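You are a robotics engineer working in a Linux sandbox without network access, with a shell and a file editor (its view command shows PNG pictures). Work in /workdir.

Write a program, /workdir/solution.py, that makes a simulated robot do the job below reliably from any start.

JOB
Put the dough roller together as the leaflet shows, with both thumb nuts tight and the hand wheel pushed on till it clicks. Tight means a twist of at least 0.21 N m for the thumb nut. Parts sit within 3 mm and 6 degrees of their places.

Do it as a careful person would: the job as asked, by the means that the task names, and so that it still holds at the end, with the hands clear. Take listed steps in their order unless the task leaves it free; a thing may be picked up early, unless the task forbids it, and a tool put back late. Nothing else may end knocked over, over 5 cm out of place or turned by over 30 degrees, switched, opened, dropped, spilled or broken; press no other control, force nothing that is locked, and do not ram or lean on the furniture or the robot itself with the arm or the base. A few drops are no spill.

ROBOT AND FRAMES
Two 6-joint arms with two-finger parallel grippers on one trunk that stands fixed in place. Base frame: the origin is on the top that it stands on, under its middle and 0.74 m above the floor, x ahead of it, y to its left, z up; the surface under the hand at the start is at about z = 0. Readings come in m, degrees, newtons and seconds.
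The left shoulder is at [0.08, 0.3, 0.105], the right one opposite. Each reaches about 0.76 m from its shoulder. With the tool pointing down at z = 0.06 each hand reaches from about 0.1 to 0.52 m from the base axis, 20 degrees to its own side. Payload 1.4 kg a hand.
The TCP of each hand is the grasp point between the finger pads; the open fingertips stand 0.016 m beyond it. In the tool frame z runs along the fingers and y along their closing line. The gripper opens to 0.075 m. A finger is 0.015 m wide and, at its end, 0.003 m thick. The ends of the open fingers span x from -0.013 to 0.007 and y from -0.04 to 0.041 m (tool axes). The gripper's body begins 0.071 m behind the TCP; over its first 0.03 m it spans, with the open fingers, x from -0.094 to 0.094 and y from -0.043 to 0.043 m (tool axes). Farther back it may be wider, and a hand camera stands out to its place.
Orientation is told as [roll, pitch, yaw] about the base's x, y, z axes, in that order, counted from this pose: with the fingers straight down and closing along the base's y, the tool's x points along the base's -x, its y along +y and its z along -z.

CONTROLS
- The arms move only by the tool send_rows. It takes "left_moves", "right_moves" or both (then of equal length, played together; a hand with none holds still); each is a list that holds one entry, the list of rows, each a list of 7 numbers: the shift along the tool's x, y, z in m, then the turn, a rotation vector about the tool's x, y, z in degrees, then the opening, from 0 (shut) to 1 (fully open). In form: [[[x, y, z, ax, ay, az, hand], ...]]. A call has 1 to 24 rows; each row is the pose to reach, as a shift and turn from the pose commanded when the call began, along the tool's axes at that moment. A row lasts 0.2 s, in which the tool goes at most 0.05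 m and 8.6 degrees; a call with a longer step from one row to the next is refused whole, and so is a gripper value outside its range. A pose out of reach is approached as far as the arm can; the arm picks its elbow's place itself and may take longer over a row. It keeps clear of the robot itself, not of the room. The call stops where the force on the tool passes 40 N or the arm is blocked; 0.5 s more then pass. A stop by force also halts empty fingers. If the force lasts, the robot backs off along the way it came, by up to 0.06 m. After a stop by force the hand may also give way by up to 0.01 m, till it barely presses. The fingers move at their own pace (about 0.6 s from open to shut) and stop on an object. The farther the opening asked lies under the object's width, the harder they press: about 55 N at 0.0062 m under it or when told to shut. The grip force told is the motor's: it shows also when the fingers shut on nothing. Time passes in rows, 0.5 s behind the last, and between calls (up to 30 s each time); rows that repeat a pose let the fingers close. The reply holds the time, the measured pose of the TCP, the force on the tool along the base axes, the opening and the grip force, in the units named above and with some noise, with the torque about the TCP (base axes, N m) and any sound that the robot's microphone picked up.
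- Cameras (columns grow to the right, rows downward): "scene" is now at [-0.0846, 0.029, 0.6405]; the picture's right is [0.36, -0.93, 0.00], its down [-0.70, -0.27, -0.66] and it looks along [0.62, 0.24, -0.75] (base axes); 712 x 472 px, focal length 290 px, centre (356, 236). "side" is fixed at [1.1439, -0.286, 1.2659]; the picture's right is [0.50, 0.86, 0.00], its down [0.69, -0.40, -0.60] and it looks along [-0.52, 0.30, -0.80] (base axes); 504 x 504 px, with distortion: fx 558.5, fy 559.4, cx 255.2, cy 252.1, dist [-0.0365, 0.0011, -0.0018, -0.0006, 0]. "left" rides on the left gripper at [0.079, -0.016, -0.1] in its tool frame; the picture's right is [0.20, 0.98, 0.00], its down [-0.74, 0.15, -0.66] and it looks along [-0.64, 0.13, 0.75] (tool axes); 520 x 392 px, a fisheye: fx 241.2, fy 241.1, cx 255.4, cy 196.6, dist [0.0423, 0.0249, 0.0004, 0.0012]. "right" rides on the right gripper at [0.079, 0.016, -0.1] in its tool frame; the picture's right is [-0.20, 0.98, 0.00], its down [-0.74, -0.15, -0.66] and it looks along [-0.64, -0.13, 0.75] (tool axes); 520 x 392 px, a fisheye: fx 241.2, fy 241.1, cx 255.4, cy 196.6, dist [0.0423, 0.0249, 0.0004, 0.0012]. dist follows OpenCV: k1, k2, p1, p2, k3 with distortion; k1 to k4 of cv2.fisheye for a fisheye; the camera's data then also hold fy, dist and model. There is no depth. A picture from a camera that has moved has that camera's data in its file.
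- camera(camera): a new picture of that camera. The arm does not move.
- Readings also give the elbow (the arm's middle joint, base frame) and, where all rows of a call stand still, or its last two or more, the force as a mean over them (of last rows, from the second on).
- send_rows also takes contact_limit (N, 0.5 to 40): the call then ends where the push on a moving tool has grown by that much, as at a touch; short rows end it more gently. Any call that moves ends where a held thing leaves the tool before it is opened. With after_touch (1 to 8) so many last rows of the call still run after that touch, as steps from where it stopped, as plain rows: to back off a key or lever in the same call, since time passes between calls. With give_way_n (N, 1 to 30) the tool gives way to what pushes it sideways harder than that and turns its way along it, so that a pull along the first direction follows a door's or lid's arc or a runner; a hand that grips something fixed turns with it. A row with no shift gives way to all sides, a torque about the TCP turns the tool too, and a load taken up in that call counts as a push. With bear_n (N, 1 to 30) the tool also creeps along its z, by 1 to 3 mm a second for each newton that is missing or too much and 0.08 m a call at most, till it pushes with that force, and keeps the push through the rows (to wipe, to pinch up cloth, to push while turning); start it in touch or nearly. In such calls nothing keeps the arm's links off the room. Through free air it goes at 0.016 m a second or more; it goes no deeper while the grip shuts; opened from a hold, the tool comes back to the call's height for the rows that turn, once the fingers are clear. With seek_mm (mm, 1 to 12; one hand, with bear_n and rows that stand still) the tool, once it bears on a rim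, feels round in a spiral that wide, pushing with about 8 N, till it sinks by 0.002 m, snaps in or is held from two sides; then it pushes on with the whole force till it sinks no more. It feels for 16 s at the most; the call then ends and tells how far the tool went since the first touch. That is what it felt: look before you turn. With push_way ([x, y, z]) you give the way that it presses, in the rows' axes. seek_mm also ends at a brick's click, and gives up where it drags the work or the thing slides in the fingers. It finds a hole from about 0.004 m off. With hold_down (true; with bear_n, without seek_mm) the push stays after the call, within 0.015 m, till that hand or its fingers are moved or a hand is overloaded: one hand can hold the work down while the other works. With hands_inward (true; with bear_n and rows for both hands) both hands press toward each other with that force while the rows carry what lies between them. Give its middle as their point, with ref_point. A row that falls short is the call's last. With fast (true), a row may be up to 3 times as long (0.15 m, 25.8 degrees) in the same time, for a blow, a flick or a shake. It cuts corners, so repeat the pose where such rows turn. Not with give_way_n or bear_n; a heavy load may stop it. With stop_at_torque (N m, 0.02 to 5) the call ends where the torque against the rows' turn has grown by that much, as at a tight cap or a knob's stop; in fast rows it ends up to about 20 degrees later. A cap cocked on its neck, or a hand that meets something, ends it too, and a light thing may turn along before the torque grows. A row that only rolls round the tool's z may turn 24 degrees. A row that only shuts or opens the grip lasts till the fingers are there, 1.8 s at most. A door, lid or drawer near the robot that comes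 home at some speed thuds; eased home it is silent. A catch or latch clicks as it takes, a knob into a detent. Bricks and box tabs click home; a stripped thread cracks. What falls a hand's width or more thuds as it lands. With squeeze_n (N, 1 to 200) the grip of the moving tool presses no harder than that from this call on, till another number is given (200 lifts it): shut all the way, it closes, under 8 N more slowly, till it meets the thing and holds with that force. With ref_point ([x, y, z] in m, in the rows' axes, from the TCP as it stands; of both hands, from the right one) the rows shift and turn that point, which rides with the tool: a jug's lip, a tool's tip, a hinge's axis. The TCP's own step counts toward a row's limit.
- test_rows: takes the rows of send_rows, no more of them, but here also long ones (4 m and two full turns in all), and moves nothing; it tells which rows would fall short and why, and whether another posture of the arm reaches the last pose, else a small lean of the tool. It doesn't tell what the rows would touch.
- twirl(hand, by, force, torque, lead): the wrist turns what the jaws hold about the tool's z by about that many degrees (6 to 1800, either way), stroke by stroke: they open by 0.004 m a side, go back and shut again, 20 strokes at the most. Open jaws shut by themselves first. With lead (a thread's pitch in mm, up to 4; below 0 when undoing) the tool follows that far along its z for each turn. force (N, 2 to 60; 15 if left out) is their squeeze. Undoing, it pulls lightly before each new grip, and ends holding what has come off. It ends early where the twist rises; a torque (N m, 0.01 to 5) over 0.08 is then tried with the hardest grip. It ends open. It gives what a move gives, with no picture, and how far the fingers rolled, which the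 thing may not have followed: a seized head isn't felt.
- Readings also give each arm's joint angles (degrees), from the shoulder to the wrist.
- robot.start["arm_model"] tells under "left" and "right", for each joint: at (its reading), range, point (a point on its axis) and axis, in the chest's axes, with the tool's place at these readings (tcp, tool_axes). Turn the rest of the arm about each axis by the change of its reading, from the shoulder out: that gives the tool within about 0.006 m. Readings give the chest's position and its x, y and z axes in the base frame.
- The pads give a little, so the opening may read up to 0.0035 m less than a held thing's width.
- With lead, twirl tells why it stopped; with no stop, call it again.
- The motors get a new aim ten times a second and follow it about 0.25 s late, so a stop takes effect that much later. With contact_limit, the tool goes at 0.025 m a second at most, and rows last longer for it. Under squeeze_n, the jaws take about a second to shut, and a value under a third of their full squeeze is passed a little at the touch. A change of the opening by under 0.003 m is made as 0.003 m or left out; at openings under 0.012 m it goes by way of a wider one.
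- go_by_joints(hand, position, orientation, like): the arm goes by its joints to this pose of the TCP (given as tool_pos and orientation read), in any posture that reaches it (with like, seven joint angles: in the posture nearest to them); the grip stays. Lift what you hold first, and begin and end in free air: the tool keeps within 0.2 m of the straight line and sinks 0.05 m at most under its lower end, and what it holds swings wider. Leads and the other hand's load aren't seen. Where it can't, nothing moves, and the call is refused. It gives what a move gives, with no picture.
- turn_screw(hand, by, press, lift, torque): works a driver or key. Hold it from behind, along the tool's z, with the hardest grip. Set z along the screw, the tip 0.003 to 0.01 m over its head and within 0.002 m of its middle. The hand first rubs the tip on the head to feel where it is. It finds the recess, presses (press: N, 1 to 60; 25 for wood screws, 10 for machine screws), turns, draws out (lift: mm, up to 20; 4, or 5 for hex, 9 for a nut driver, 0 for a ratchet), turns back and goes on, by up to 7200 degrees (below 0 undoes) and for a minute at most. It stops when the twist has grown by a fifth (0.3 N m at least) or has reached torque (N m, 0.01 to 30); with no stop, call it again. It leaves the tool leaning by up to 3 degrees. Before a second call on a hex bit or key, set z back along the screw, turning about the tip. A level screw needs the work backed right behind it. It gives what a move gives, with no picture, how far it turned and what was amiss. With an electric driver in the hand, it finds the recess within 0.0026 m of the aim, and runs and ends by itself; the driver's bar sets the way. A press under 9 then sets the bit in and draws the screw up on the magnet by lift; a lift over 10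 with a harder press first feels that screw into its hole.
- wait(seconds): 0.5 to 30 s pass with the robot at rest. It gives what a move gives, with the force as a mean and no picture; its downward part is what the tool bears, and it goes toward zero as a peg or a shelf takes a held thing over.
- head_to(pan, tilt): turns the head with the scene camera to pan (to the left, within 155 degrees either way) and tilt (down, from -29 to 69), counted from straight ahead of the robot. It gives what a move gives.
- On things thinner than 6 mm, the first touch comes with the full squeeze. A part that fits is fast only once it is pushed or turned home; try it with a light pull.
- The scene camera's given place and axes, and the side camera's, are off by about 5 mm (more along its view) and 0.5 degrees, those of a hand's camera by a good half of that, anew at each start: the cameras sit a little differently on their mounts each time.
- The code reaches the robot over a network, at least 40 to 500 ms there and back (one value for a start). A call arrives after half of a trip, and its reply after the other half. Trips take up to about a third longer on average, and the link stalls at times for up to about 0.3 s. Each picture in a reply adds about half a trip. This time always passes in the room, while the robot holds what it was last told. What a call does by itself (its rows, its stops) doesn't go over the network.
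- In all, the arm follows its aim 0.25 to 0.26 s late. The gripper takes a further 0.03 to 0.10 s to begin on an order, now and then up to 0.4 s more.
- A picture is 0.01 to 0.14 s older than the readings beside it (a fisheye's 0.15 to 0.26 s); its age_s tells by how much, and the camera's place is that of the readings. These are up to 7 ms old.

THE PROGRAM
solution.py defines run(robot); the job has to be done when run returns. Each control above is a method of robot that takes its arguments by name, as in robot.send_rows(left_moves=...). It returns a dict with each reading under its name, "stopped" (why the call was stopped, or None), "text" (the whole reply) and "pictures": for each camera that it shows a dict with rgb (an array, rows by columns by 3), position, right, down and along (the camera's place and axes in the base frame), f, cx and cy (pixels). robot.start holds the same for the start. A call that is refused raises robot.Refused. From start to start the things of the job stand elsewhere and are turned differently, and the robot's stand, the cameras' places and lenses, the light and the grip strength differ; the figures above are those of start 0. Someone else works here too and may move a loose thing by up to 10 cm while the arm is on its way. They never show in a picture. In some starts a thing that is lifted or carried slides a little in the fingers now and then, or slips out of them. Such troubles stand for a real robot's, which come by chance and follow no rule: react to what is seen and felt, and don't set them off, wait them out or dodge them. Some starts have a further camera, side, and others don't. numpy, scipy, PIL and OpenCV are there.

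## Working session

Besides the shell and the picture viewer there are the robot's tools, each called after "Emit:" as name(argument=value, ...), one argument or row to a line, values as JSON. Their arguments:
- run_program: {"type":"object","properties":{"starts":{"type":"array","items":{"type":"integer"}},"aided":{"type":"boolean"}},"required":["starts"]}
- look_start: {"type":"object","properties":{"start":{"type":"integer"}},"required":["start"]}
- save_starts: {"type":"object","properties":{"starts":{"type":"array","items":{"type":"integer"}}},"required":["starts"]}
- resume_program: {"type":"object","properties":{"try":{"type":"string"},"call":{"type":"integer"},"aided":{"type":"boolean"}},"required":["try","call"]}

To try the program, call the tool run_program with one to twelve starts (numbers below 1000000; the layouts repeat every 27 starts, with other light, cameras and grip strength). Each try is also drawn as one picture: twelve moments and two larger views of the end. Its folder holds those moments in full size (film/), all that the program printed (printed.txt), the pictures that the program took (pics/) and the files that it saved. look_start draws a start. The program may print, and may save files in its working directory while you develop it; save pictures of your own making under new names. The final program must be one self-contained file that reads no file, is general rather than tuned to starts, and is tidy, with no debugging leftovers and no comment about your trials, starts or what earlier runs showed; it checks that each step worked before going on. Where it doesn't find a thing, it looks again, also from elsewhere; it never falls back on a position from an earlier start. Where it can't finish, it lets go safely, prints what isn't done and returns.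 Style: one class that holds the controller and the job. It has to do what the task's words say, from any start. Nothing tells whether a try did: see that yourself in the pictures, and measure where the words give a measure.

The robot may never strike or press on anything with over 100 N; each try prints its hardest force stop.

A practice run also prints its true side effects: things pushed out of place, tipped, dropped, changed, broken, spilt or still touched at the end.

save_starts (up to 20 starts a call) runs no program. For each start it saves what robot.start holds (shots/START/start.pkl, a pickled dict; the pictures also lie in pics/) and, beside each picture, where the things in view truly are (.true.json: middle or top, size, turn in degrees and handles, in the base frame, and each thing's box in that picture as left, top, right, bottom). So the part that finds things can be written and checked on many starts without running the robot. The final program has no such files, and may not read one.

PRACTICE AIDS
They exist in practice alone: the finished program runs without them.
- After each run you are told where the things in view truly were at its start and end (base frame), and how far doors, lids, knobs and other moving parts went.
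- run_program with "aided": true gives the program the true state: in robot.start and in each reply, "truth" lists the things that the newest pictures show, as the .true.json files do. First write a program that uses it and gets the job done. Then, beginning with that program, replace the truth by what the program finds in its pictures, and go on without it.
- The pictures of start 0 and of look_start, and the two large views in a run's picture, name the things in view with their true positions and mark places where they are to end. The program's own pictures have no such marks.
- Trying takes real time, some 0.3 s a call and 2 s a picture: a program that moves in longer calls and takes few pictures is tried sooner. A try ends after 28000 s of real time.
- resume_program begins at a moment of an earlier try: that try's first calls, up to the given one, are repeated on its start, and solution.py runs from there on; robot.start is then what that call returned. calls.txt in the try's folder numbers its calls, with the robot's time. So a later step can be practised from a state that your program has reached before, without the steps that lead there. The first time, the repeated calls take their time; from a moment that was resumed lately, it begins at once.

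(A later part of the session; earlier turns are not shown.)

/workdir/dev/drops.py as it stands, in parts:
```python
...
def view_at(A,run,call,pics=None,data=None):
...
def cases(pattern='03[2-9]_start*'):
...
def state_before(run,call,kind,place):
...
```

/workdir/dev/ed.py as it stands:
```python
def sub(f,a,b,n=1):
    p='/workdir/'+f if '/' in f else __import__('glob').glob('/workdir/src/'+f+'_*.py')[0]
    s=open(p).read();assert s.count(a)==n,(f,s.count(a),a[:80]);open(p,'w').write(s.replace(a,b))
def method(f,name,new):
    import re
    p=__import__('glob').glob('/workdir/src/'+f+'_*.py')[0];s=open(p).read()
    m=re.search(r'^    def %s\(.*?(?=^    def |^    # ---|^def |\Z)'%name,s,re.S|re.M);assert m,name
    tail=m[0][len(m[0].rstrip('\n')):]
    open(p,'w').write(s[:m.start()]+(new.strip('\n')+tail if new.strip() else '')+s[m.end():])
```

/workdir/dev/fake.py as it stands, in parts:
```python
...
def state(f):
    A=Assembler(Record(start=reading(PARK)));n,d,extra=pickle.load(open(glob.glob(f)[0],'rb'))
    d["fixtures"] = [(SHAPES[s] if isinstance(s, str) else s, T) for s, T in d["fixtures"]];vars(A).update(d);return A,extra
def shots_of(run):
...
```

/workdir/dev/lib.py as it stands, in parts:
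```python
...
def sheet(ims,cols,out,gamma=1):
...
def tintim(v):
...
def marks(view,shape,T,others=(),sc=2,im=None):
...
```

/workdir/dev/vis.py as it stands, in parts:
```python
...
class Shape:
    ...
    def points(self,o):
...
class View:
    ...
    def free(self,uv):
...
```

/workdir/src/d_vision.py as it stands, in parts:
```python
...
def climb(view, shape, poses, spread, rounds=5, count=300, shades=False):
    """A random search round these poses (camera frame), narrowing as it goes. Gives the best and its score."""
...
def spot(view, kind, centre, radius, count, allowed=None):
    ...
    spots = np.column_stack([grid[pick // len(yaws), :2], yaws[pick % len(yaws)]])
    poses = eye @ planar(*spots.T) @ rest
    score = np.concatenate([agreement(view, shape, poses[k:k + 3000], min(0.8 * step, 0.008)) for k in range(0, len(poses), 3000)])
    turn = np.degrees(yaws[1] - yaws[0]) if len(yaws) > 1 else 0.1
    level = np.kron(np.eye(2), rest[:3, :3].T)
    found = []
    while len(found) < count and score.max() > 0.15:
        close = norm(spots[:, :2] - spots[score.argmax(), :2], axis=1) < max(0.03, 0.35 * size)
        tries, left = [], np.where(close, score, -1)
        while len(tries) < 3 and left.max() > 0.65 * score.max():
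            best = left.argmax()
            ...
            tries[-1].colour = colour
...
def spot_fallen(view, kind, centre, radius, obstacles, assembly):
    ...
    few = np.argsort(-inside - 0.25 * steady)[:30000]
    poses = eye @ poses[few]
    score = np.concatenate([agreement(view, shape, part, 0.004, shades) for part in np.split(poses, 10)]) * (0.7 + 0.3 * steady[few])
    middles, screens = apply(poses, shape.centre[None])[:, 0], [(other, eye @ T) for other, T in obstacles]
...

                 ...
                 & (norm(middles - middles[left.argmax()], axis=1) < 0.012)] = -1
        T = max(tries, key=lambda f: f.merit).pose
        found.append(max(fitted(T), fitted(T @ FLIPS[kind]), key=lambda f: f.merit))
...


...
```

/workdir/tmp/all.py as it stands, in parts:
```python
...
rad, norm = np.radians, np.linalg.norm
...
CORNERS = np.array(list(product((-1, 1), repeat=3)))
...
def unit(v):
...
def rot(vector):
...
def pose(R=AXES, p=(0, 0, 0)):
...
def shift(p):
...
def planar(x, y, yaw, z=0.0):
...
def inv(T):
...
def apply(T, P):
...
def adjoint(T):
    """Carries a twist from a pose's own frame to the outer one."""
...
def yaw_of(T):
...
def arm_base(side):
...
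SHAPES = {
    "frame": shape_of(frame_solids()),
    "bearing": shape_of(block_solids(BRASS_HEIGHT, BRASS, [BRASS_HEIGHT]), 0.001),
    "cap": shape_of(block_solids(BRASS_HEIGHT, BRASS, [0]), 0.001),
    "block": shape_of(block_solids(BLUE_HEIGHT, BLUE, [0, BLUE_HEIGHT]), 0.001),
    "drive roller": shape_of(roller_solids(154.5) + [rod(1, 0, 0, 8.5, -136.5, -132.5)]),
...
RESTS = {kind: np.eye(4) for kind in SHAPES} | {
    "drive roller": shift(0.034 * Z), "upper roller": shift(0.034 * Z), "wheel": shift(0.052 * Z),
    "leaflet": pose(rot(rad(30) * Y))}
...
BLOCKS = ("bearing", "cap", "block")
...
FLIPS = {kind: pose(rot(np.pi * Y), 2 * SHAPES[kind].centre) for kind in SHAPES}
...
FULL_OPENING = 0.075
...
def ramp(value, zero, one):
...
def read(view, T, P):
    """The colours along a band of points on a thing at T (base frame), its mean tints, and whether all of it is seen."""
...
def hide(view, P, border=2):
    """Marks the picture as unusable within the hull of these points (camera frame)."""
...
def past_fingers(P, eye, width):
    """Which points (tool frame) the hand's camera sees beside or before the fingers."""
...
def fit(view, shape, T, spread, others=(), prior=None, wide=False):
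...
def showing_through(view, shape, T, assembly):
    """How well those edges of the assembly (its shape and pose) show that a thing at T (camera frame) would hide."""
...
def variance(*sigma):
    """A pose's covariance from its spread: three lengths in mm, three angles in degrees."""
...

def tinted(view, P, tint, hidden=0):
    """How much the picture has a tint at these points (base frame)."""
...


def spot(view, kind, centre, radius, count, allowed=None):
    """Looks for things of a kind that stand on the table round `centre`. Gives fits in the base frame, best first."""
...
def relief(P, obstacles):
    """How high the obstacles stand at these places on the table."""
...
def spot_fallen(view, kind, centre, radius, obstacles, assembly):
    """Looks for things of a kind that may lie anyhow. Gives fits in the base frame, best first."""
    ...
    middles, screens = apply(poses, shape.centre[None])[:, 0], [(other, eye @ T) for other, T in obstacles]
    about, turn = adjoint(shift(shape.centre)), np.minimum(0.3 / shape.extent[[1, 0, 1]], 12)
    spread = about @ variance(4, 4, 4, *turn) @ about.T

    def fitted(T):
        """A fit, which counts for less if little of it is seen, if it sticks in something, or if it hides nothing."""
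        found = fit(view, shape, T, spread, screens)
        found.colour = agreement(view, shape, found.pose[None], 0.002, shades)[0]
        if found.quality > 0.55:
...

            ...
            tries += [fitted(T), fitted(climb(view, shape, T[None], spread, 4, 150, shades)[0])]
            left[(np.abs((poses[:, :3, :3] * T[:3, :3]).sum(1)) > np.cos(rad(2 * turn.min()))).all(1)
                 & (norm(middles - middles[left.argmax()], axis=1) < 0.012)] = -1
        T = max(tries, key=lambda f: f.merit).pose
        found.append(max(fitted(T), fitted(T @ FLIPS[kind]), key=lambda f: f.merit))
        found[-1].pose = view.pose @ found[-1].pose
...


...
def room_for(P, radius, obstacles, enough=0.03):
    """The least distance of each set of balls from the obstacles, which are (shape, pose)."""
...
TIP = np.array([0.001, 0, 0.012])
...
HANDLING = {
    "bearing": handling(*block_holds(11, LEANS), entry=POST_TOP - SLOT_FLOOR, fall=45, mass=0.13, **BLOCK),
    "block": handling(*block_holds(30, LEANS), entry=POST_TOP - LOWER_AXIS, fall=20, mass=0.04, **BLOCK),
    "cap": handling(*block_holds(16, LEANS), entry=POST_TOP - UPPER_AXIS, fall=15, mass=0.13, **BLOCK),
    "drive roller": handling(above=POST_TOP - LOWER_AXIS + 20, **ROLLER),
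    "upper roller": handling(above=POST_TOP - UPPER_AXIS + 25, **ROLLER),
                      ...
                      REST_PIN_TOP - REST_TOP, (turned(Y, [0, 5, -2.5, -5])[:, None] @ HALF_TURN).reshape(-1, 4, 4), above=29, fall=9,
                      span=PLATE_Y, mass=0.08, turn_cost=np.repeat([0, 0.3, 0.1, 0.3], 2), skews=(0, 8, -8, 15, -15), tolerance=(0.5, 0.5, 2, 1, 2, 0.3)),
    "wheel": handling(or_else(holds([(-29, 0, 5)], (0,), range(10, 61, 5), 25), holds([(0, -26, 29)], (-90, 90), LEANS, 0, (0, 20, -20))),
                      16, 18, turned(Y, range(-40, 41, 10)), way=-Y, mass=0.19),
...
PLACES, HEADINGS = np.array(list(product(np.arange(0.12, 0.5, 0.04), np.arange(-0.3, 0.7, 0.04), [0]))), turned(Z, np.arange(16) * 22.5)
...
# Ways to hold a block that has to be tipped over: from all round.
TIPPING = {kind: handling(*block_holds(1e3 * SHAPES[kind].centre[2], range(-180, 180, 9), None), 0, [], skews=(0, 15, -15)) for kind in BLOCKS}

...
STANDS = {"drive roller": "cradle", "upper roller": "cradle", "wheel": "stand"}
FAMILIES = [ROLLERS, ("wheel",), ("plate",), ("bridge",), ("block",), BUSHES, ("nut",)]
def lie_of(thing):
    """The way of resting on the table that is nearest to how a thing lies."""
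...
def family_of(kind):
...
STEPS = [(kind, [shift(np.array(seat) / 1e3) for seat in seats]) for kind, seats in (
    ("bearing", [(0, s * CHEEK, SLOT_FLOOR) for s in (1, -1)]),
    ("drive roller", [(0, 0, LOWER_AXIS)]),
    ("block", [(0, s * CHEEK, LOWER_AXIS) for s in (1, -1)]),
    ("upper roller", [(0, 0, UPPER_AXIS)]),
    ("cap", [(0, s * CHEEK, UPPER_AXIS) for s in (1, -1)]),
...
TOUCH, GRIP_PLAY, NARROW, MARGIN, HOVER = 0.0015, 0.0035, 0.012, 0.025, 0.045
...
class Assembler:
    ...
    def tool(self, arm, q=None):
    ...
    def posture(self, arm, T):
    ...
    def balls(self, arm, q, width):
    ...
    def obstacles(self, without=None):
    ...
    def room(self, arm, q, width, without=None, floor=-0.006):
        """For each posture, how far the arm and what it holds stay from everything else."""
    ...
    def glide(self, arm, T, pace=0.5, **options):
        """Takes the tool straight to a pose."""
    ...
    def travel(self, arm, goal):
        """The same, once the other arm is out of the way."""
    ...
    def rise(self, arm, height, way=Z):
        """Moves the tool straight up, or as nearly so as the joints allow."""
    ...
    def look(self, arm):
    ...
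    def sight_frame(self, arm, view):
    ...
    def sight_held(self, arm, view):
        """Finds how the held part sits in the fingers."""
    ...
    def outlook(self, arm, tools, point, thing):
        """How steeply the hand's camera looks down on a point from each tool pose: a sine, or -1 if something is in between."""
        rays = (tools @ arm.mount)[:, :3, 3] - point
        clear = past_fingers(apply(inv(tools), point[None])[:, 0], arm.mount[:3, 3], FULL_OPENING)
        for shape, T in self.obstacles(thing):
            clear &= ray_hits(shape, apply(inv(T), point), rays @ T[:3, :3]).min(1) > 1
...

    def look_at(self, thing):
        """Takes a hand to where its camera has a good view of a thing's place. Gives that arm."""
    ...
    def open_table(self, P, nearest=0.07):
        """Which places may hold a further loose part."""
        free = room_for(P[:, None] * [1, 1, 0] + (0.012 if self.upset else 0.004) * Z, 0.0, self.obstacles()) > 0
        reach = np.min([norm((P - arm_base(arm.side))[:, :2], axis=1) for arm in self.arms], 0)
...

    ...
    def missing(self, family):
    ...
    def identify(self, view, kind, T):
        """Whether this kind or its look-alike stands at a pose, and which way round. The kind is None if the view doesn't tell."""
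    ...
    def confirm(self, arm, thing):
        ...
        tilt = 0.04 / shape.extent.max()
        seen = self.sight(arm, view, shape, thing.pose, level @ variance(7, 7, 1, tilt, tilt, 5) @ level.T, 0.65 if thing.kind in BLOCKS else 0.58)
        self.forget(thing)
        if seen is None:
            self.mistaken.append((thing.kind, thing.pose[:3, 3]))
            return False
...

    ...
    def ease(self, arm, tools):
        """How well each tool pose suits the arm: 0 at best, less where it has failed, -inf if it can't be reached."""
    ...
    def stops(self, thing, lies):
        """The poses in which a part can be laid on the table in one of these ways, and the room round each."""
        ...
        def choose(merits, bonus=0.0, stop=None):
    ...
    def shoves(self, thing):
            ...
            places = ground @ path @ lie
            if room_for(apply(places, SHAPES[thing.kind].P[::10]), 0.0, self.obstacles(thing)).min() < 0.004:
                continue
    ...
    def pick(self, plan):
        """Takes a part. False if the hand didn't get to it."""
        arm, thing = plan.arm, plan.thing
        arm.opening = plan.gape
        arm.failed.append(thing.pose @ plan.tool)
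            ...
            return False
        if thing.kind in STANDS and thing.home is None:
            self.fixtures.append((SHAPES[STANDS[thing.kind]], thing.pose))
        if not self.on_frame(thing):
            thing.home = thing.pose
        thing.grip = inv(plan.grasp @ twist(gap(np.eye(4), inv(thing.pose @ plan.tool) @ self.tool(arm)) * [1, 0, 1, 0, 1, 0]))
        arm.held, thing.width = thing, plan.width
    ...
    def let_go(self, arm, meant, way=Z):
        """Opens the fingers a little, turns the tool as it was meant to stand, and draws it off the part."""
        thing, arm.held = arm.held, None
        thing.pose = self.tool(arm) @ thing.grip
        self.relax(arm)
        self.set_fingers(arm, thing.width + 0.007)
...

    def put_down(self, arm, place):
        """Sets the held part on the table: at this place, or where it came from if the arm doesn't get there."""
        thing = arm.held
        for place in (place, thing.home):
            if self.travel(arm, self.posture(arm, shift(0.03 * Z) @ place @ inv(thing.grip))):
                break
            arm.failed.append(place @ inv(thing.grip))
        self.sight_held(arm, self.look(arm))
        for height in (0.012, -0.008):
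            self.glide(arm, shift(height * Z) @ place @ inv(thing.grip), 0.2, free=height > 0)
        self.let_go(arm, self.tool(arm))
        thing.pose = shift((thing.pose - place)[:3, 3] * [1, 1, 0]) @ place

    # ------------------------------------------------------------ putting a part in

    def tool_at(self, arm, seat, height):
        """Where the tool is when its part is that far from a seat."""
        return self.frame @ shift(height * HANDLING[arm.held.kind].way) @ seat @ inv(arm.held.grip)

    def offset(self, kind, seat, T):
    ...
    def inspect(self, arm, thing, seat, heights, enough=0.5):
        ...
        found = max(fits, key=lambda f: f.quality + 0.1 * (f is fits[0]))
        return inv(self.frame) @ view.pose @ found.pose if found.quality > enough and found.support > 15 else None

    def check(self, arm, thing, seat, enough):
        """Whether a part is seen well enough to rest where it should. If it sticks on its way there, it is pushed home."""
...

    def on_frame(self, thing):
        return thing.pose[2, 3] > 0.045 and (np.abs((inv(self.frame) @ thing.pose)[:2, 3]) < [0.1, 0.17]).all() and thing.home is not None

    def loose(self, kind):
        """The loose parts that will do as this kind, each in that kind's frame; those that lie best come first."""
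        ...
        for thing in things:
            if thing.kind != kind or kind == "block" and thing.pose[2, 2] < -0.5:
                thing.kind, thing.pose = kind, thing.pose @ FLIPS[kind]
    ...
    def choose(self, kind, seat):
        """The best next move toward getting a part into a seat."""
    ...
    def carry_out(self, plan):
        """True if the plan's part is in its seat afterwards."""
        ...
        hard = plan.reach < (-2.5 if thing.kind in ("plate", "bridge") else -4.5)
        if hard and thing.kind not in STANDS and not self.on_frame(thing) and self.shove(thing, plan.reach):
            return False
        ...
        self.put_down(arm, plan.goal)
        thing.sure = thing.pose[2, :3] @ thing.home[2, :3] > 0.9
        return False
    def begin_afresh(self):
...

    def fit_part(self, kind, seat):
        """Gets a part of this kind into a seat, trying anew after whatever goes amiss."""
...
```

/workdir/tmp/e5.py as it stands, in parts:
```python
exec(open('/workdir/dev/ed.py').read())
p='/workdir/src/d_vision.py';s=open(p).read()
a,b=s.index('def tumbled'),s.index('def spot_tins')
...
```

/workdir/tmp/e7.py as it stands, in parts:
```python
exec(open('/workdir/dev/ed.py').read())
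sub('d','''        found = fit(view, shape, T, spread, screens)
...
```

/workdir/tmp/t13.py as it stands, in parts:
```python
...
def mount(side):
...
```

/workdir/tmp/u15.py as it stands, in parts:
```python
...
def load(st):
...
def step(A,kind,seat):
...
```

View /workdir/tmp/m.png

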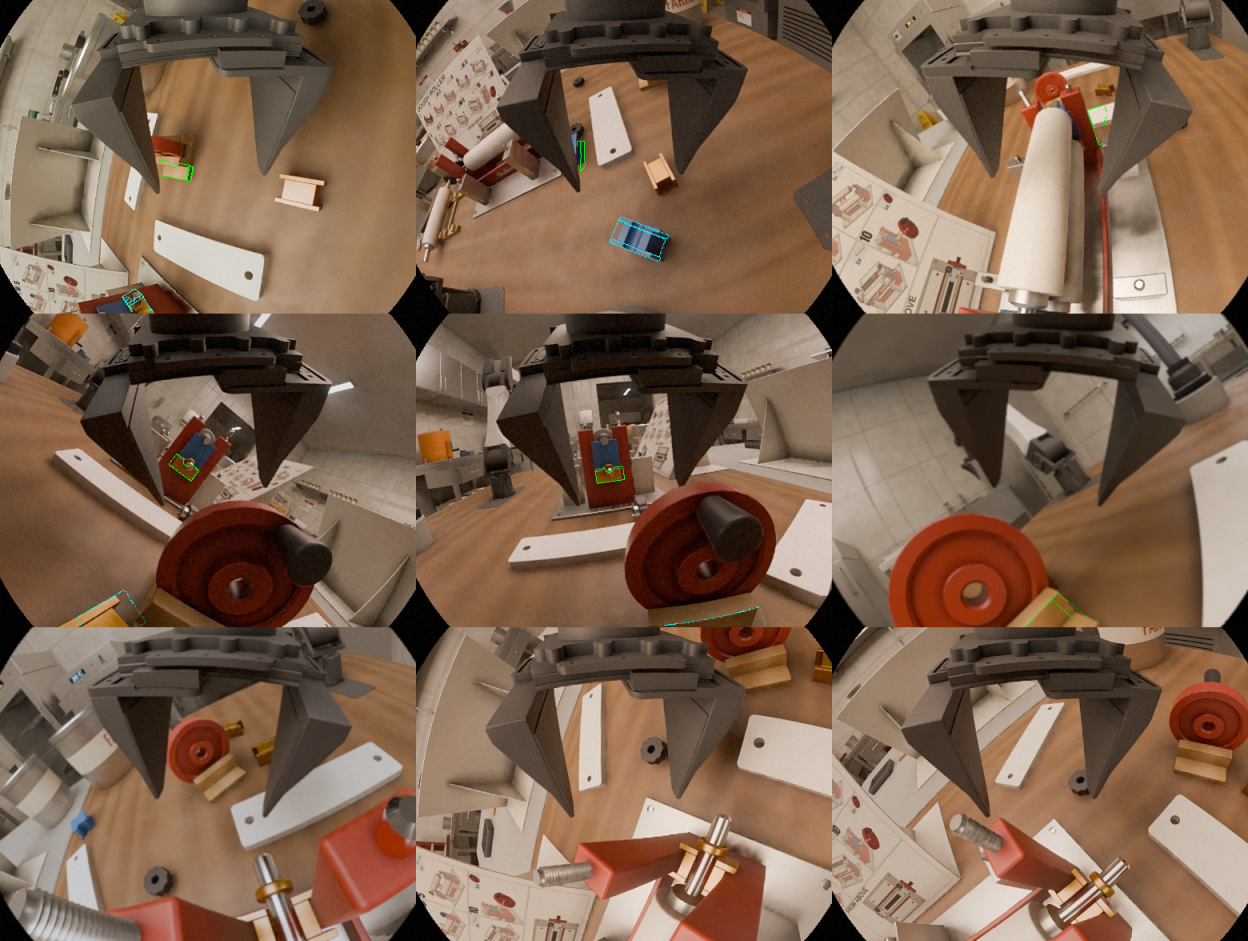

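```bash
cd /workdir; cat > tmp/e8.py <<'E'
exec(open('/workdir/dev/ed.py').read())
sub('d','''    about, turn = adjoint(shift(shape.centre)), np.minimum(0.3 / shape.extent[[1, 0, 1]], 12)
    spread = about @ variance(4, 4, 4, *turn) @ about.T
''','''    spread = leeway(shape)
''')
sub('d','np.cos(rad(2 * turn.min()))','1 - 2 * spread[5, 5]')
sub('d','''def tinted(''','''def leeway(shape):
    """How far off the pose of a fallen thing may be."""
    about = adjoint(shift(shape.centre))
    return about @ variance(4, 4, 4, *np.minimum(0.3 / shape.extent[[1, 0, 1]], 12)) @ about.T


def tinted(''')
sub('d','''    def fitted(T):''','''    def fitted(T, way=fit):''')
sub('d','''        found = fit(view, shape, T, spread, screens)
        found.colour''','''        found = way(view, shape, T, spread, screens)
        found.colour''')
sub('d','max(fitted(T), fitted(T @ FLIPS[kind]), key','max(fitted(T), fitted(T, seek), fitted(T @ FLIPS[kind]), key')
sub('f','''        clear = past_fingers(apply(inv(tools), point[None])[:, 0], arm.mount[:3, 3], FULL_OPENING)
''','''        P = apply(inv(tools), point[None])[:, 0]
        right, down, along = apply(inv(arm.mount), P).T
        clear = past_fingers(P, arm.mount[:3, 3], FULL_OPENING) & (np.abs(right) < 1.2 * along) & (np.abs(down + 0.17 * along) < 0.6 * along)
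''')
method('g','survey','''
    def sightings(self, view, family, centre, radius):
        """The poses at which a view shows parts of a family, and whether each may lie otherwise than at the start."""
        kind, upset = family[0], family in self.upset
        standing = [(f, False) for f in spot(view, kind, centre, radius, len(family) * 2 + 2, self.open_table) if f.quality > 0.65]
        if upset:
            fallen = spot_fallen(view, kind, centre, radius, self.obstacles(), (self.built, self.frame))
            standing = sorted(standing + [(f, True) for f in fallen if f.quality > 0.7], key=lambda way: 0.06 * way[1] - way[0].quality)
        return [(found.pose, fallen, found.quality) for found, fallen in standing if found.colour > 0.5 - 0.08 * fallen]

    def survey(self, view, centre=np.array([0.3, 0.1, 0]), radius=0.7):
        """Adds the loose parts that this view shows and that aren't known yet."""
        for family in FAMILIES:
            if self.missing(family) <= 0:
                continue
            shape = SHAPES[family[0]]
            for T, fallen, quality in self.sightings(view, family, centre, radius):
                sight, middle = (view.pose - T)[:3, 3], apply(T, shape.centre)
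                close = norm(sight) < 0.24 and unit(sight)[2] > 0.7
                others = [(SHAPES[t.kind], t.pose) for t in self.things + self.fitted if t.kind in family] if fallen else self.obstacles()
                taken = room_for(middle + (0.35 if fallen else 1) * (apply(T, shape.P[::10]) - middle), 0.0, others) < 0.002
                known = any(kind in family and norm(place - middle) < 0.025 for kind, place in self.mistaken)
                if self.missing(family) > 0 and not taken and (close or view.fisheye and quality > 0.8 or not known):
                    kind, T = self.identify(view, family[0], T)
                    if kind:
                        T = T if fallen else planar(*T[:2, 3], yaw_of(T)) @ RESTS[kind]
                        self.things.append(Record(kind=kind, pose=T, fallen=fallen, home=None, sure=close or not fallen and kind not in BLOCKS))
''')
sub('g','''        kind, upset = family[0], family in self.upset
        standing = [(f, False) for f in spot(view, kind, centre, radius, len(family) * 2 + 2, self.open_table) if f.quality > 0.65]
        if upset:
            fallen = spot_fallen(view, kind, centre, radius, self.obstacles(), (self.built, self.frame))
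            standing = sorted(standing + [(f, True) for f in fallen if f.quality > 0.7], key=lambda way: 0.06 * way[1] - way[0].quality)
        return [(found.pose, fallen, found.quality) for found, fallen in standing if found.colour > 0.5 - 0.08 * fallen]
''','''        table = Record(**vars(view) | {"free": view.free.copy()})
        for solid in SHAPES["frame"].solids[1:]:
            hide(table, apply(inv(view.pose) @ self.frame, solid.mid + solid.half * CORNERS), 1)
        standing = spot(table, family[0], centre, radius, len(family) * 2 + 2, self.open_table)
        found = [(f.pose, f.quality, False) for f in standing if f.quality > 0.65 and f.colour > 0.5]
        if family in self.upset:
            fallen = spot_fallen(view, family[0], centre, radius, self.obstacles(), (self.built, self.frame))
            found += [(f.pose, f.quality - 0.05, True) for f in fallen if f.quality > 0.7 and f.colour > 0.42]
            found.sort(key=lambda sighting: -sighting[1])
        return found
''')
sub('g','''"""The poses at which a view shows parts of a family, and whether each may lie otherwise than at the start."""''','''"""Where a view shows parts of a family: pose, quality, and whether the part has fallen over or onto something."""''')
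sub('g','for T, fallen, quality in','for T, quality, fallen in')
sub('g','quality > 0.8 or not known','quality > 0.77 or not known')
sub('g','(0.012 if self.upset else 0.004) * Z','0.004 * Z')
method('g','hunt','''
    def overviews(self, arm, P, floor, random):
        """Random postures that keep the hand above a height, and how well each shows each of these points."""
        q = rad(random.uniform([-35, -30, 30, 20, -45, -110], [35, 50, 130, 84, 45, 110], (1200, 6)))
        q[:, 0] = np.clip(q[:, 0] + np.arctan2(*(P.mean(0) - arm_base(arm.side))[1::-1]), -2, 2)
        q = q[self.room(arm, q, FULL_OPENING, floor=-1) > MARGIN]
        q = q[self.tool(arm, q)[:, 2, 3] > floor]
        tools = self.tool(arm, q)
        far = norm((tools @ arm.mount)[:, None, :3, 3] - P, axis=-1)
        return q, ramp(np.transpose([self.outlook(arm, tools, point, None) for point in P]), 0, 0.8) * ramp(far, 0.6, 0.2)

    def hunt(self, thing):
        """Looks from above for a part that is no longer where it was, each time at what has been seen least."""
        random, centre = np.random.default_rng(len(self.mistaken)), thing.pose[:3, 3] * [1, 1, 0]
        P = centre + random.normal(size=(50, 3)) * np.outer(np.linspace(0.01, 0.1, 50), X + Y)
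        P, unseen = P + np.outer(relief(P, self.obstacles()) + 0.012, Z), np.ones(len(P))
        floor = 0.225 if norm(centre - self.frame[:3, 3]) < 0.25 else 0.11
        views = [(arm, q, seen) for arm in self.arms for q, seen in zip(*self.overviews(arm, P, floor, random))]
        for _ in range(5):
            if views and self.missing(family_of(thing.kind)) > 0:
                arm, q, seen = max(views, key=lambda view: view[2] @ unseen)
                views = [view for view in views if view[0] is not arm or norm(view[1] - q) > 0.6]
                unseen, arm.opening = unseen * (1 - 0.9 * seen), FULL_OPENING
                self.travel(arm, q)
                view = self.look(arm)
                self.sight_frame(arm, view)
                self.survey(view, centre, 0.25)
''')
sub('g','''        seen = self.sight(arm, view, shape, thing.pose, level @ variance(7, 7, 1, tilt, tilt, 5) @ level.T, 0.65''','''        doubt = level @ variance(7, 7, 1, tilt, tilt, 5) @ level.T + thing.fallen * leeway(shape)
        if thing.fallen:
            self.sight_frame(arm, view)
        seen = self.sight(arm, view, shape, thing.pose, doubt, 0.65''')
sub('g','self.mistaken.append((thing.kind, thing.pose[:3, 3]))','self.mistaken.append((thing.kind, apply(thing.pose, shape.centre)))')
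sub('h','''        if thing.kind in STANDS and thing.home is None:
            self.fixtures.append((SHAPES[STANDS[thing.kind]], thing.pose))
        if not self.on_frame(thing):
            thing.home = thing.pose
''','''        if not thing.fallen:
            if thing.kind in STANDS and thing.home is None:
                self.fixtures.append((SHAPES[STANDS[thing.kind]], thing.pose))
            thing.home = thing.pose
''')
method('h','put_down','''
    def put_down(self, arm, place):
        """Sets the held part down at this place, or elsewhere on the table if there is none or it doesn't suit the arm."""
        thing, wanted = arm.held, [] if place is None else [place]
        places = np.array([*wanted, *self.stops(thing, HEADINGS @ lie_of(thing))[0]]).reshape(-1, 4, 4)
        merit = self.merit(arm, shift([[0 * Z], [0.04 * Z]]) @ places @ inv(thing.grip), thing.width + 0.007, thing, 0.005).min(0)
        merit[len(wanted):] -= 10 + 3 * norm((places[len(wanted):] - self.tool(arm))[:, :3, 3], axis=1)
        for place in places[np.argsort(-merit)[:min(3, np.isfinite(merit).sum())]]:
            if self.travel(arm, self.posture(arm, shift(0.03 * Z) @ place @ inv(thing.grip))):
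                break
            arm.failed.append(place @ inv(thing.grip))
        else:
            raise RuntimeError(f"the {thing.kind} couldn't be put down")
        self.sight_held(arm, self.look(arm))
        for height in (0.012, -0.008):
            self.glide(arm, shift(height * Z) @ place @ inv(thing.grip), 0.2, free=height > 0)
        self.let_go(arm, self.tool(arm))
        thing.pose, thing.fallen = shift((thing.pose - place)[:3, 3] * [1, 1, 0]) @ place, False
''')
sub('h','''        thing.pose = self.tool(arm) @ thing.grip
        self.relax''','''        thing.pose, thing.fallen = self.tool(arm) @ thing.grip, True
        self.relax''')
sub('h','''        return inv(self.frame) @ view.pose @ found.pose if''','''        enough = max(enough, showing_through(view, SHAPES[thing.kind], found.pose, (self.built, self.frame)))
        return inv(self.frame) @ view.pose @ found.pose if''')
method('h','on_frame','''
    def on_frame(self, thing):
        return thing.fallen and (np.abs((inv(self.frame) @ thing.pose)[:2, 3]) < [0.14, 0.18]).all()
''')
sub('h','''kind == "block" and thing.pose''','''kind in ("block", "plate") and thing.pose''')
sub('h','''        arm, thing = plan.arm, plan.thing
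        hard =''','''        arm, thing, up = plan.arm, plan.thing, plan.thing.pose[2, :3]
        hard =''')
sub('h','''not self.on_frame(thing) and self.shove''','''thing.pose[2, 3] < 0.05 and self.shove''')
sub('h','thing.pose[2, :3] @ thing.home[2, :3] > 0.9','thing.pose[2, :3] @ up > 0.9')
method('h','fit_part','''
    def recover(self, lost, seat):
        """Seeks a part that was lost. Gives it if it has fallen into its seat."""
        place = self.frame @ seat
        self.hunt(lost)
        if self.missing(family_of(lost.kind)) > 0 and norm((lost.pose - place)[:2, 3]) < 0.05:
            lost.pose, lost.fallen = place, True
            self.things.append(lost)
        for thing in self.loose(lost.kind):
            if norm((thing.pose - place)[:2, 3]) < 0.006 and thing.pose[2, 2] > 0.95 and self.check(self.look_at(thing), thing, seat, 0.65):
                return thing

    def fit_part(self, kind, seat):
        """Gets a part of this kind into a seat, trying anew after whatever goes amiss."""
        self.begin_afresh()
        for _ in range(20):
            plan, known = self.choose(kind, seat), len(self.things)
            try:
                if self.carry_out(plan):
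                    return plan.thing
            except InterruptedError:
                self.rise(plan.arm, 0.02)
            thing = len(self.things) < known and self.recover(plan.thing, seat)
            if thing:
                return thing
        raise RuntimeError(f"the {kind} couldn't be put in")
''')
E
python3 tmp/e8.py; cat tmp/u15.py | head -40
```

```text
exec(open('dev/fake.py').read())
def load(st):
    A=Assembler(Record(start=reading(PARK)));f=sorted(glob.glob(sorted(glob.glob(f'runs/02[789]_start{st}')+glob.glob(f'runs/030_start{st}'))[-1]+'/s0*bearing.pkl'))[0]
    n,S,_=pickle.load(open(f,'rb'));A.frame=S['frame'];A.fixtures=[(SHAPES[s],T) for s,T in S['fixtures']];A.things=S['things']
    for t in A.things: t.pose=planar(*t.pose[:2,3],yaw_of(t.pose))@RESTS[t.kind];t.sure=True;t.home=None
    for a in A.arms:a.mount=np.diag([1,a.side,1,1])@MOUNT@np.diag([a.side,1,1,1])
    A.search=lambda *a:None
    on=[T[:2, 3] for shape, T in A.obstacles() if shape is not SHAPES["tin"]] + [arm_base(side)[:2] for side in (1, -1)];A.places=PLACES[Delaunay(on).find_simplex(PLACES[:, :2]) >= 0]
    return A
def desc(p):
    z=p.grasp[:3,2];sk=np.degrees(norm(gap(p.grasp,p.tool)[3:]));y=apply(p.grasp,TIP)[1]*1e3
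    return ('k%d'%sk if sk>1 else '')+('y%d'%round(y) if abs(y)>5 else '')
def go(A,arm,T):
    goal=A.posture(arm,T);path=A.route(arm,goal);q=np.vstack([np.linspace(a,b,30) for a,b in zip([arm.q]+path,path)]);r=A.room(arm,q,arm.opening);arm.q=goal
    return '[ROUTE %.0f]'%(r.min()*1e3) if r.min()<min(.008,r[0]-.004,r[-1]-.004) else '*'*(len(path)==5)
def step(A,kind,seat):
    txt=kind[:3]+':'
    for k in range(6):
        things=A.loose(kind)
        if not things: txt+='?';A.fitted.append(Record(kind=kind,pose=A.frame@seat));break
        p=A.choose(kind,seat);A.untidy=False;arm=p.arm;how=HANDLING[kind];txt+="" if p.thing.kind==kind and p.thing.pose[2,2]>0 else "{%s}"%p.thing.kind
        if kind not in STANDS and p.reach<(-2.5 if kind in ("plate","bridge") else -4.5):
            m,arm2,gp,a,b=max(A.shoves(p.thing),key=lambda w:w[0],default=[-np.inf]*5)
            if m>p.reach-1: p.thing.pose=p.thing.pose@b@inv(a);txt+='W'*(gp>.02);txt+='S%s%.1f(%d,%d)>'%(arm2.name[0],m,*p.thing.pose[:2,3]*1e3);continue
        txt+=p.arm.name[0].upper()+'%.1f'%-p.merit+('T' if p.thing.pose[2,2]<.8 else '')
        if not np.isfinite(p.merit): txt+='!!!(reach%.1f)'%p.reach
        else:
            txt+=desc(p)+('(r%.1f)'%p.reach if p.reach<-2 else '');arm.opening=p.gape
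            txt+=go(A,arm,shift(HOVER*Z)@p.thing.pose@p.tool);arm.held=p.thing;p.thing.grip=inv(p.grasp);arm.opening=0
            txt+=go(A,arm,A.tool_at(arm,p.goal,how.above) if p.last else shift(.03*Z)@p.goal@p.grasp);arm.held=None
        if not p.last and np.isfinite(p.merit): p.thing.pose=p.goal;txt+='>';continue
        if kind in STANDS: A.fixtures.append((SHAPES[STANDS[kind]],p.thing.pose))
        A.forget(p.thing);p.thing.pose=A.frame@seat;A.fitted.append(p.thing);break
    return txt
if __name__=='__main__':
  for st in map(int,sys.argv[1:]):
    A=load(st);t0=time.time();out=[step(A,kind,seat) for kind,seats in STEPS for seat in seats]
    print(st,'%.0fs'%(time.time()-t0),' '.join(out),flush=True)
```

```bash
cd /workdir; cat > tmp/e9.py <<'E'
exec(open('/workdir/dev/ed.py').read())
sub('g','''        table = Record(**vars(view) | {"free": view.free.copy()})
        for solid in SHAPES["frame"].solids[1:]:
            hide(table, apply(inv(view.pose) @ self.frame, solid.mid + solid.half * CORNERS), 1)
        standing = spot(table,''','''        standing = spot(self.beside_frame(view),''')
sub('g','''    def sightings(''','''    def beside_frame(self, view):
        view = Record(**vars(view) | {"free": view.free.copy()})
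        for solid in SHAPES["frame"].solids[1:]:
            hide(view, apply(inv(view.pose) @ self.frame, solid.mid + solid.half * CORNERS), 1)
        return view

    def sightings(''')
sub('g','self.identify(view, family[0], T)','self.identify(view if fallen else self.beside_frame(view), family[0], T)')
sub('g','apply(places, SHAPES[thing.kind].P[::10]), 0.0','apply(places, SHAPES[thing.kind].P[::10]) + 0.008 * thing.fallen * Z, 0.0')
sub('dev/fake.py','vars(A).update(d);return','vars(A).update(d);[vars(t).setdefault("fallen",False) for t in A.things+A.fitted];return')
sub('tmp/u15.py','t.home=None','t.home=None;t.fallen=False')
E
python3 tmp/e9.py
cat > tmp/y8.py <<'E'
exec(open('/workdir/tmp/u15.py').read().split("if __name__")[0])
exec(open('/workdir/dev/drops.py').read().split('\n',1)[1])
np.set_printoptions(precision=2)
C=pickle.load(open('tmp/cases.pkl','rb'))
for a in sys.argv[1:]:
    i,k=map(int,a.split(':'))
    run,call,kind,place,ks=C[i];A,t=state_before(run,call,kind,place);A.search=lambda *a:None
    arm,v=view_at(A,run,k);A.sight_frame(arm,v);n=len(A.things);t0=time.time()
    A.survey(v,place,.25)
    print(a,kind,'%.1fs'%(time.time()-t0),[(t.kind,t.fallen,t.sure,((inv(A.frame)@t.pose)[:3,3]*1e3).round(),round(np.degrees(yaw_of(inv(A.frame)@t.pose))),t.pose[2,:3]) for t in A.things[n:]])
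    for t in A.things: t.sure=True
    A.begin_afresh();kind,seat=[(k,s) for k,ss in STEPS for s in ss][len(A.fitted)]
    print('     ',step(A,kind,seat))
E
python3 tmp/y8.py 3:886 44:41 40:310 21:292 5:244 12:778 29:753 36:35 37:77
```

```text
3:886 plate 5.4s [('plate', True, False, array([119.,  -0.,  16.]), 172, array([-0.16, -0.01, -0.99]))]
      pla:Linf!!!(reach-inf)
44:41 bearing 3.5s [('bearing', True, np.True_, array([ 18., -35.,   5.]), -83, array([ 0.03, -0.  ,  1.  ]))]
      bea:L3.7y-9>L0.7
40:310 cap 4.0s [('bearing', True, np.True_, array([ -9., 110., 131.]), 17, array([-0.39,  0.49,  0.78]))]
      cap:{cap}LinfT!!!(reach-inf)
21:292 cap 3.2s [('cap', True, np.True_, array([ -42., -192.,    9.]), 39, array([-0.42, -0.03,  0.91]))]
      cap:L2.7
5:244 cap 3.6s [('cap', False, np.True_, array([-132., -341.,    0.]), 4, array([0., 0., 1.]))]
      cap:R2.1>L0.6
12:778 block 5.8s []
      blo:R2.5>L0.5
29:753 plate 4.8s [('plate', True, np.True_, array([-254.,  -52.,   41.]), 64, array([-0.05, -0.31, -0.95]))]
      pla:L0.5
36:35 bearing 2.2s [('bearing', True, False, array([102.,  62.,   5.]), 138, array([-0.02, -0.02,  1.  ]))]
      bea:L3.2k14
37:77 bearing 2.3s [('bearing', True, np.True_, array([-114.,  130.,    6.]), -19, array([0.17, 0.06, 0.98]))]
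      bea:L3.3y9>L0.8
```

```bash
cd /workdir; cat > tmp/e10.py <<'E'
exec(open('/workdir/dev/ed.py').read())
sub('e','''turn_cost=np.repeat([0, 0.3, 0.1, 0.3], 2), skews=(0, 8, -8, 15, -15), tolerance''','''turn_cost=np.repeat([0, 0.3, 0.1, 0.3], 2), skews=(0, 8, -8, 15, -15),
                      tilts=(0, 10, -10, 20, -20), tolerance''')
sub('e','0, [], skews=(0, 15, -15)) for','0, [], skews=(0, 15, -15), tilts=(0, 20, -20))\n           for')
E
python3 tmp/e10.py; python3 tmp/y8.py 3:886 40:310
cat > tmp/y9.py <<'E'
exec(open('/workdir/dev/drops.py').read())
C=pickle.load(open('tmp/cases.pkl','rb'))
run,call,kind,place,ks=C[12];A,t=state_before(run,call,kind,place)
arm,v=view_at(A,run,778)
for s in (0,1):
    if s: A.sight_frame(arm,v)
    print(v.pose[:3,3],[(round(f.quality,2),round(f.colour,2),f.pose[:3,3]) for f in spot(v,'block',place,.25,4,A.open_table)])
    F=spot_fallen(v,'block',place,.25,A.obstacles(),(A.built,A.frame));print([(round(f.quality,2),round(f.colour,2),f.pose[:3,3],f.pose[2,:3]) for f in F])
f=spot(v,'block',place,.25,4,A.open_table)[0]
sheet([marks(v,SHAPES['block'],inv(v.pose)@f.pose,sc=3)[750:1050,700:1050],cv2.resize(tintim(v),None,fx=3,fy=3)[750:1050,700:1050]],2,'tmp/m.png')
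E
python3 tmp/y9.py
```

```text
3:886 plate 5.1s [('plate', True, False, array([119.,  -0.,  16.]), 172, array([-0.16, -0.01, -0.99]))]
      pla:Linf!!!(reach-inf)
40:310 cap 4.3s [('bearing', True, np.True_, array([ -9., 110., 131.]), 17, array([-0.39,  0.49,  0.78]))]
      cap:{cap}LinfT!!!(reach-inf)
[ 0.0563 -0.0968  0.2078] [(np.float64(0.89), np.float64(0.83), array([ 0.1067, -0.0387,  0.0015])), (np.float64(0.51), np.float64(0.4), array([ 0.2822,  0.0479, -0.0005])), (np.float64(0.25), np.float64(0.21), array([0.2532, 0.0332, 0.0011]))]
[(np.float64(0.77), np.float64(0.89), array([ 0.1062, -0.0401,  0.0512]), array([-0.0344,  0.0115, -0.9993])), (np.float64(0.6), np.float64(0.42), array([0.284 , 0.0451, 0.0224]), array([-0.5717,  0.6721,  0.4705]))]
[ 0.0554 -0.0923  0.2056] [(np.float64(0.93), np.float64(0.8), array([ 0.1058, -0.0396, -0.001 ])), (np.float64(0.34), np.float64(0.3), array([ 0.2952,  0.0413, -0.0006])), (np.float64(0.27), np.float64(0.21), array([ 0.2504,  0.0283, -0.0003]))]
[(np.float64(0.62), np.float64(0.58), array([0.2889, 0.0266, 0.0423]), array([ 0.3697, -0.6797, -0.6335])), (np.float64(0.45), np.float64(0.66), array([ 0.1245, -0.0181,  0.0318]), array([-0.886 ,  0.1324, -0.4444])), (np.float64(0.53), np.float64(0.41), array([ 0.1114, -0.0411,  0.0069]), array([-0.5957, -0.1383,  0.7912]))]
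```

View /workdir/tmp/m.png

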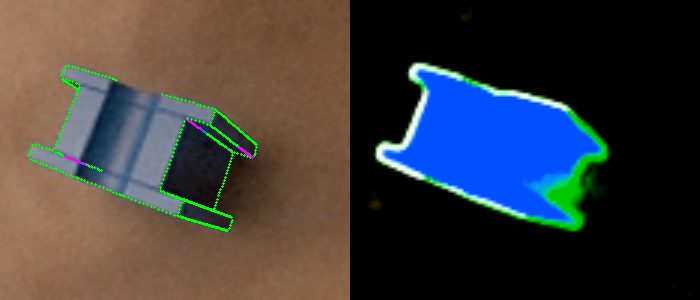

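```bash
cd /workdir; cat > tmp/e11.py <<'E'
exec(open('/workdir/dev/ed.py').read())
p='/workdir/src/d_vision.py';s=open(p).read()
a,b=s.index('        tries, left = [], np.where(close, score, -1)\n        while len(tries) < 16'),s.index('        T = max(tries, key=lambda f: f.merit).pose')
s=s[:a]+'''        tries, left = [], np.where(close & (score > 0.55 * score.max()), score, 0)
        for group in [*flat.T] * 2 + [True] * 7:
            best = np.argmax(left * group)
            if left[best]:
                tries += [fitted(poses[best]), fitted(climb(view, shape, poses[[best]], spread, 4, 150, shades)[0])]
                alike = (np.abs((poses[:, :3, :3] * poses[best, :3, :3]).sum(1)) > 1 - 2 * spread[5, 5]).all(1)
                left[alike & (norm(middles - middles[best], axis=1) < 0.012)] = 0
'''+s[b:]
open(p,'w').write(s)
sub('d','    poses = eye @ poses[few]\n','    poses, flat = eye @ poses[few], np.abs(poses[few, 2, :3]) > 0.999\n')
E
python3 tmp/e11.py; python3 tmp/y9.py | cut -c1-200
cat > tmp/y10.py <<'E'
exec(open('/workdir/dev/drops.py').read())
np.set_printoptions(precision=1)
C=pickle.load(open('tmp/cases.pkl','rb'))
run,call,kind,place,ks=C[3];A,t=state_before(run,call,kind,place)
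arm,v=view_at(A,run,886);A.sight_frame(arm,v);A.survey(v,place,.25);t=A.loose('plate')[0];how=HANDLING['plate'];print(t.pose[:3,3]*1e3)
names={id(s):k for k,s in SHAPES.items()}
tips=shift(apply(how.grasps,TIP[None])[:,0]);rows=[]
for tilt in (0,10,-10,20,-20,30,-30):
    tools=t.pose@tips@pose(rot(rad(tilt)*X))@inv(tips)@how.grasps
    for n in np.flatnonzero(np.isfinite(A.ease(arm,tools)+A.ease(arm,shift(HOVER*Z)@tools))):
        q=A.posture(arm,tools[n]);B=A.balls(arm,q,.071)
        r={names[id(s)]:round(room_for(B[:,:3],B[:,3],[(s,T)])*1e3,1) for s,T in A.obstacles(t)};r['floor']=round((B[:,2]-B[:,3]).min()*1e3+6,1)
        rows.append((min(r.values()),tilt,tips[n,1,3],np.degrees(np.arcsin(how.grasps[n,1,2])).round(),{k:float(x) for k,x in r.items() if x<10},np.degrees(q)))
for r in sorted(rows,key=lambda r:-r[0])[:10]: print(*r)
E
python3 tmp/y10.py
```

```text
[ 0.0563 -0.0968  0.2078] [(np.float64(0.89), np.float64(0.83), array([ 0.1067, -0.0387,  0.0015])), (np.float64(0.51), np.float64(0.4), array([ 0.2822,  0.0479, -0.0005])), (np.float64(0.25), np.floa
[(np.float64(0.77), np.float64(0.89), array([ 0.1062, -0.0401,  0.0512]), array([-0.0344,  0.0115, -0.9993])), (np.float64(0.49), np.float64(0.61), array([0.2718, 0.0622, 0.0017]), array([0.534 , 0.18
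[ 0.0554 -0.0923  0.2056] [(np.float64(0.93), np.float64(0.8), array([ 0.1058, -0.0396, -0.001 ])), (np.float64(0.34), np.float64(0.3), array([ 0.2952,  0.0413, -0.0006])), (np.float64(0.27), np.float
[(np.float64(0.75), np.float64(0.37), array([ 0.1155, -0.0199,  0.0032]), array([-0.4808, -0.0568,  0.875 ])), (np.float64(0.62), np.float64(0.58), array([0.2889, 0.0266, 0.0423]), array([ 0.3697, -0.
[536.5 186.3   4.4]
-19.6 0 0.07 45.0 {'frame': -7.0, 'leaflet': -19.6, 'floor': 4.8} [-10.2  58.2  46.5  69.9 -45.2  67.8]
-19.6 10 0.07 35.0 {'frame': -7.0, 'leaflet': -19.6, 'floor': 4.8} [-10.2  58.2  46.5  69.9 -45.2  67.8]
-19.6 20 0.07 25.0 {'frame': -7.0, 'leaflet': -19.6, 'floor': 4.8} [-10.2  58.2  46.5  69.9 -45.2  67.8]
-19.6 30 0.07 15.0 {'frame': -7.0, 'leaflet': -19.6, 'floor': 4.8} [-10.2  58.2  46.5  69.9 -45.2  67.8]
-19.8 10 -0.045 40.0 {'frame': -14.8, 'leaflet': -19.8, 'floor': -17.4} [ 11.6  61.4  58.   77.5 -48.6 -81.2]
-19.8 20 -0.045 30.0 {'frame': -14.8, 'leaflet': -19.8, 'floor': -17.4} [ 11.6  61.4  58.   77.5 -48.6 -81.2]
-19.8 30 -0.045 20.0 {'frame': -14.8, 'leaflet': -19.8, 'floor': -17.4} [ 11.6  61.4  58.   77.5 -48.6 -81.2]
-20.0 10 0.02 40.0 {'frame': -17.0, 'leaflet': -20.0, 'floor': -18.1} [  3.8  57.3  65.5  65.2 -50.2 -92.9]
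-20.0 20 0.02 30.0 {'frame': -17.0, 'leaflet': -20.0, 'floor': -18.1} [  3.8  57.3  65.5  65.2 -50.2 -92.9]
-20.0 30 0.02 20.0 {'frame': -17.0, 'leaflet': -20.0, 'floor': -18.1} [  3.8  57.3  65.5  65.2 -50.2 -92.9]
```

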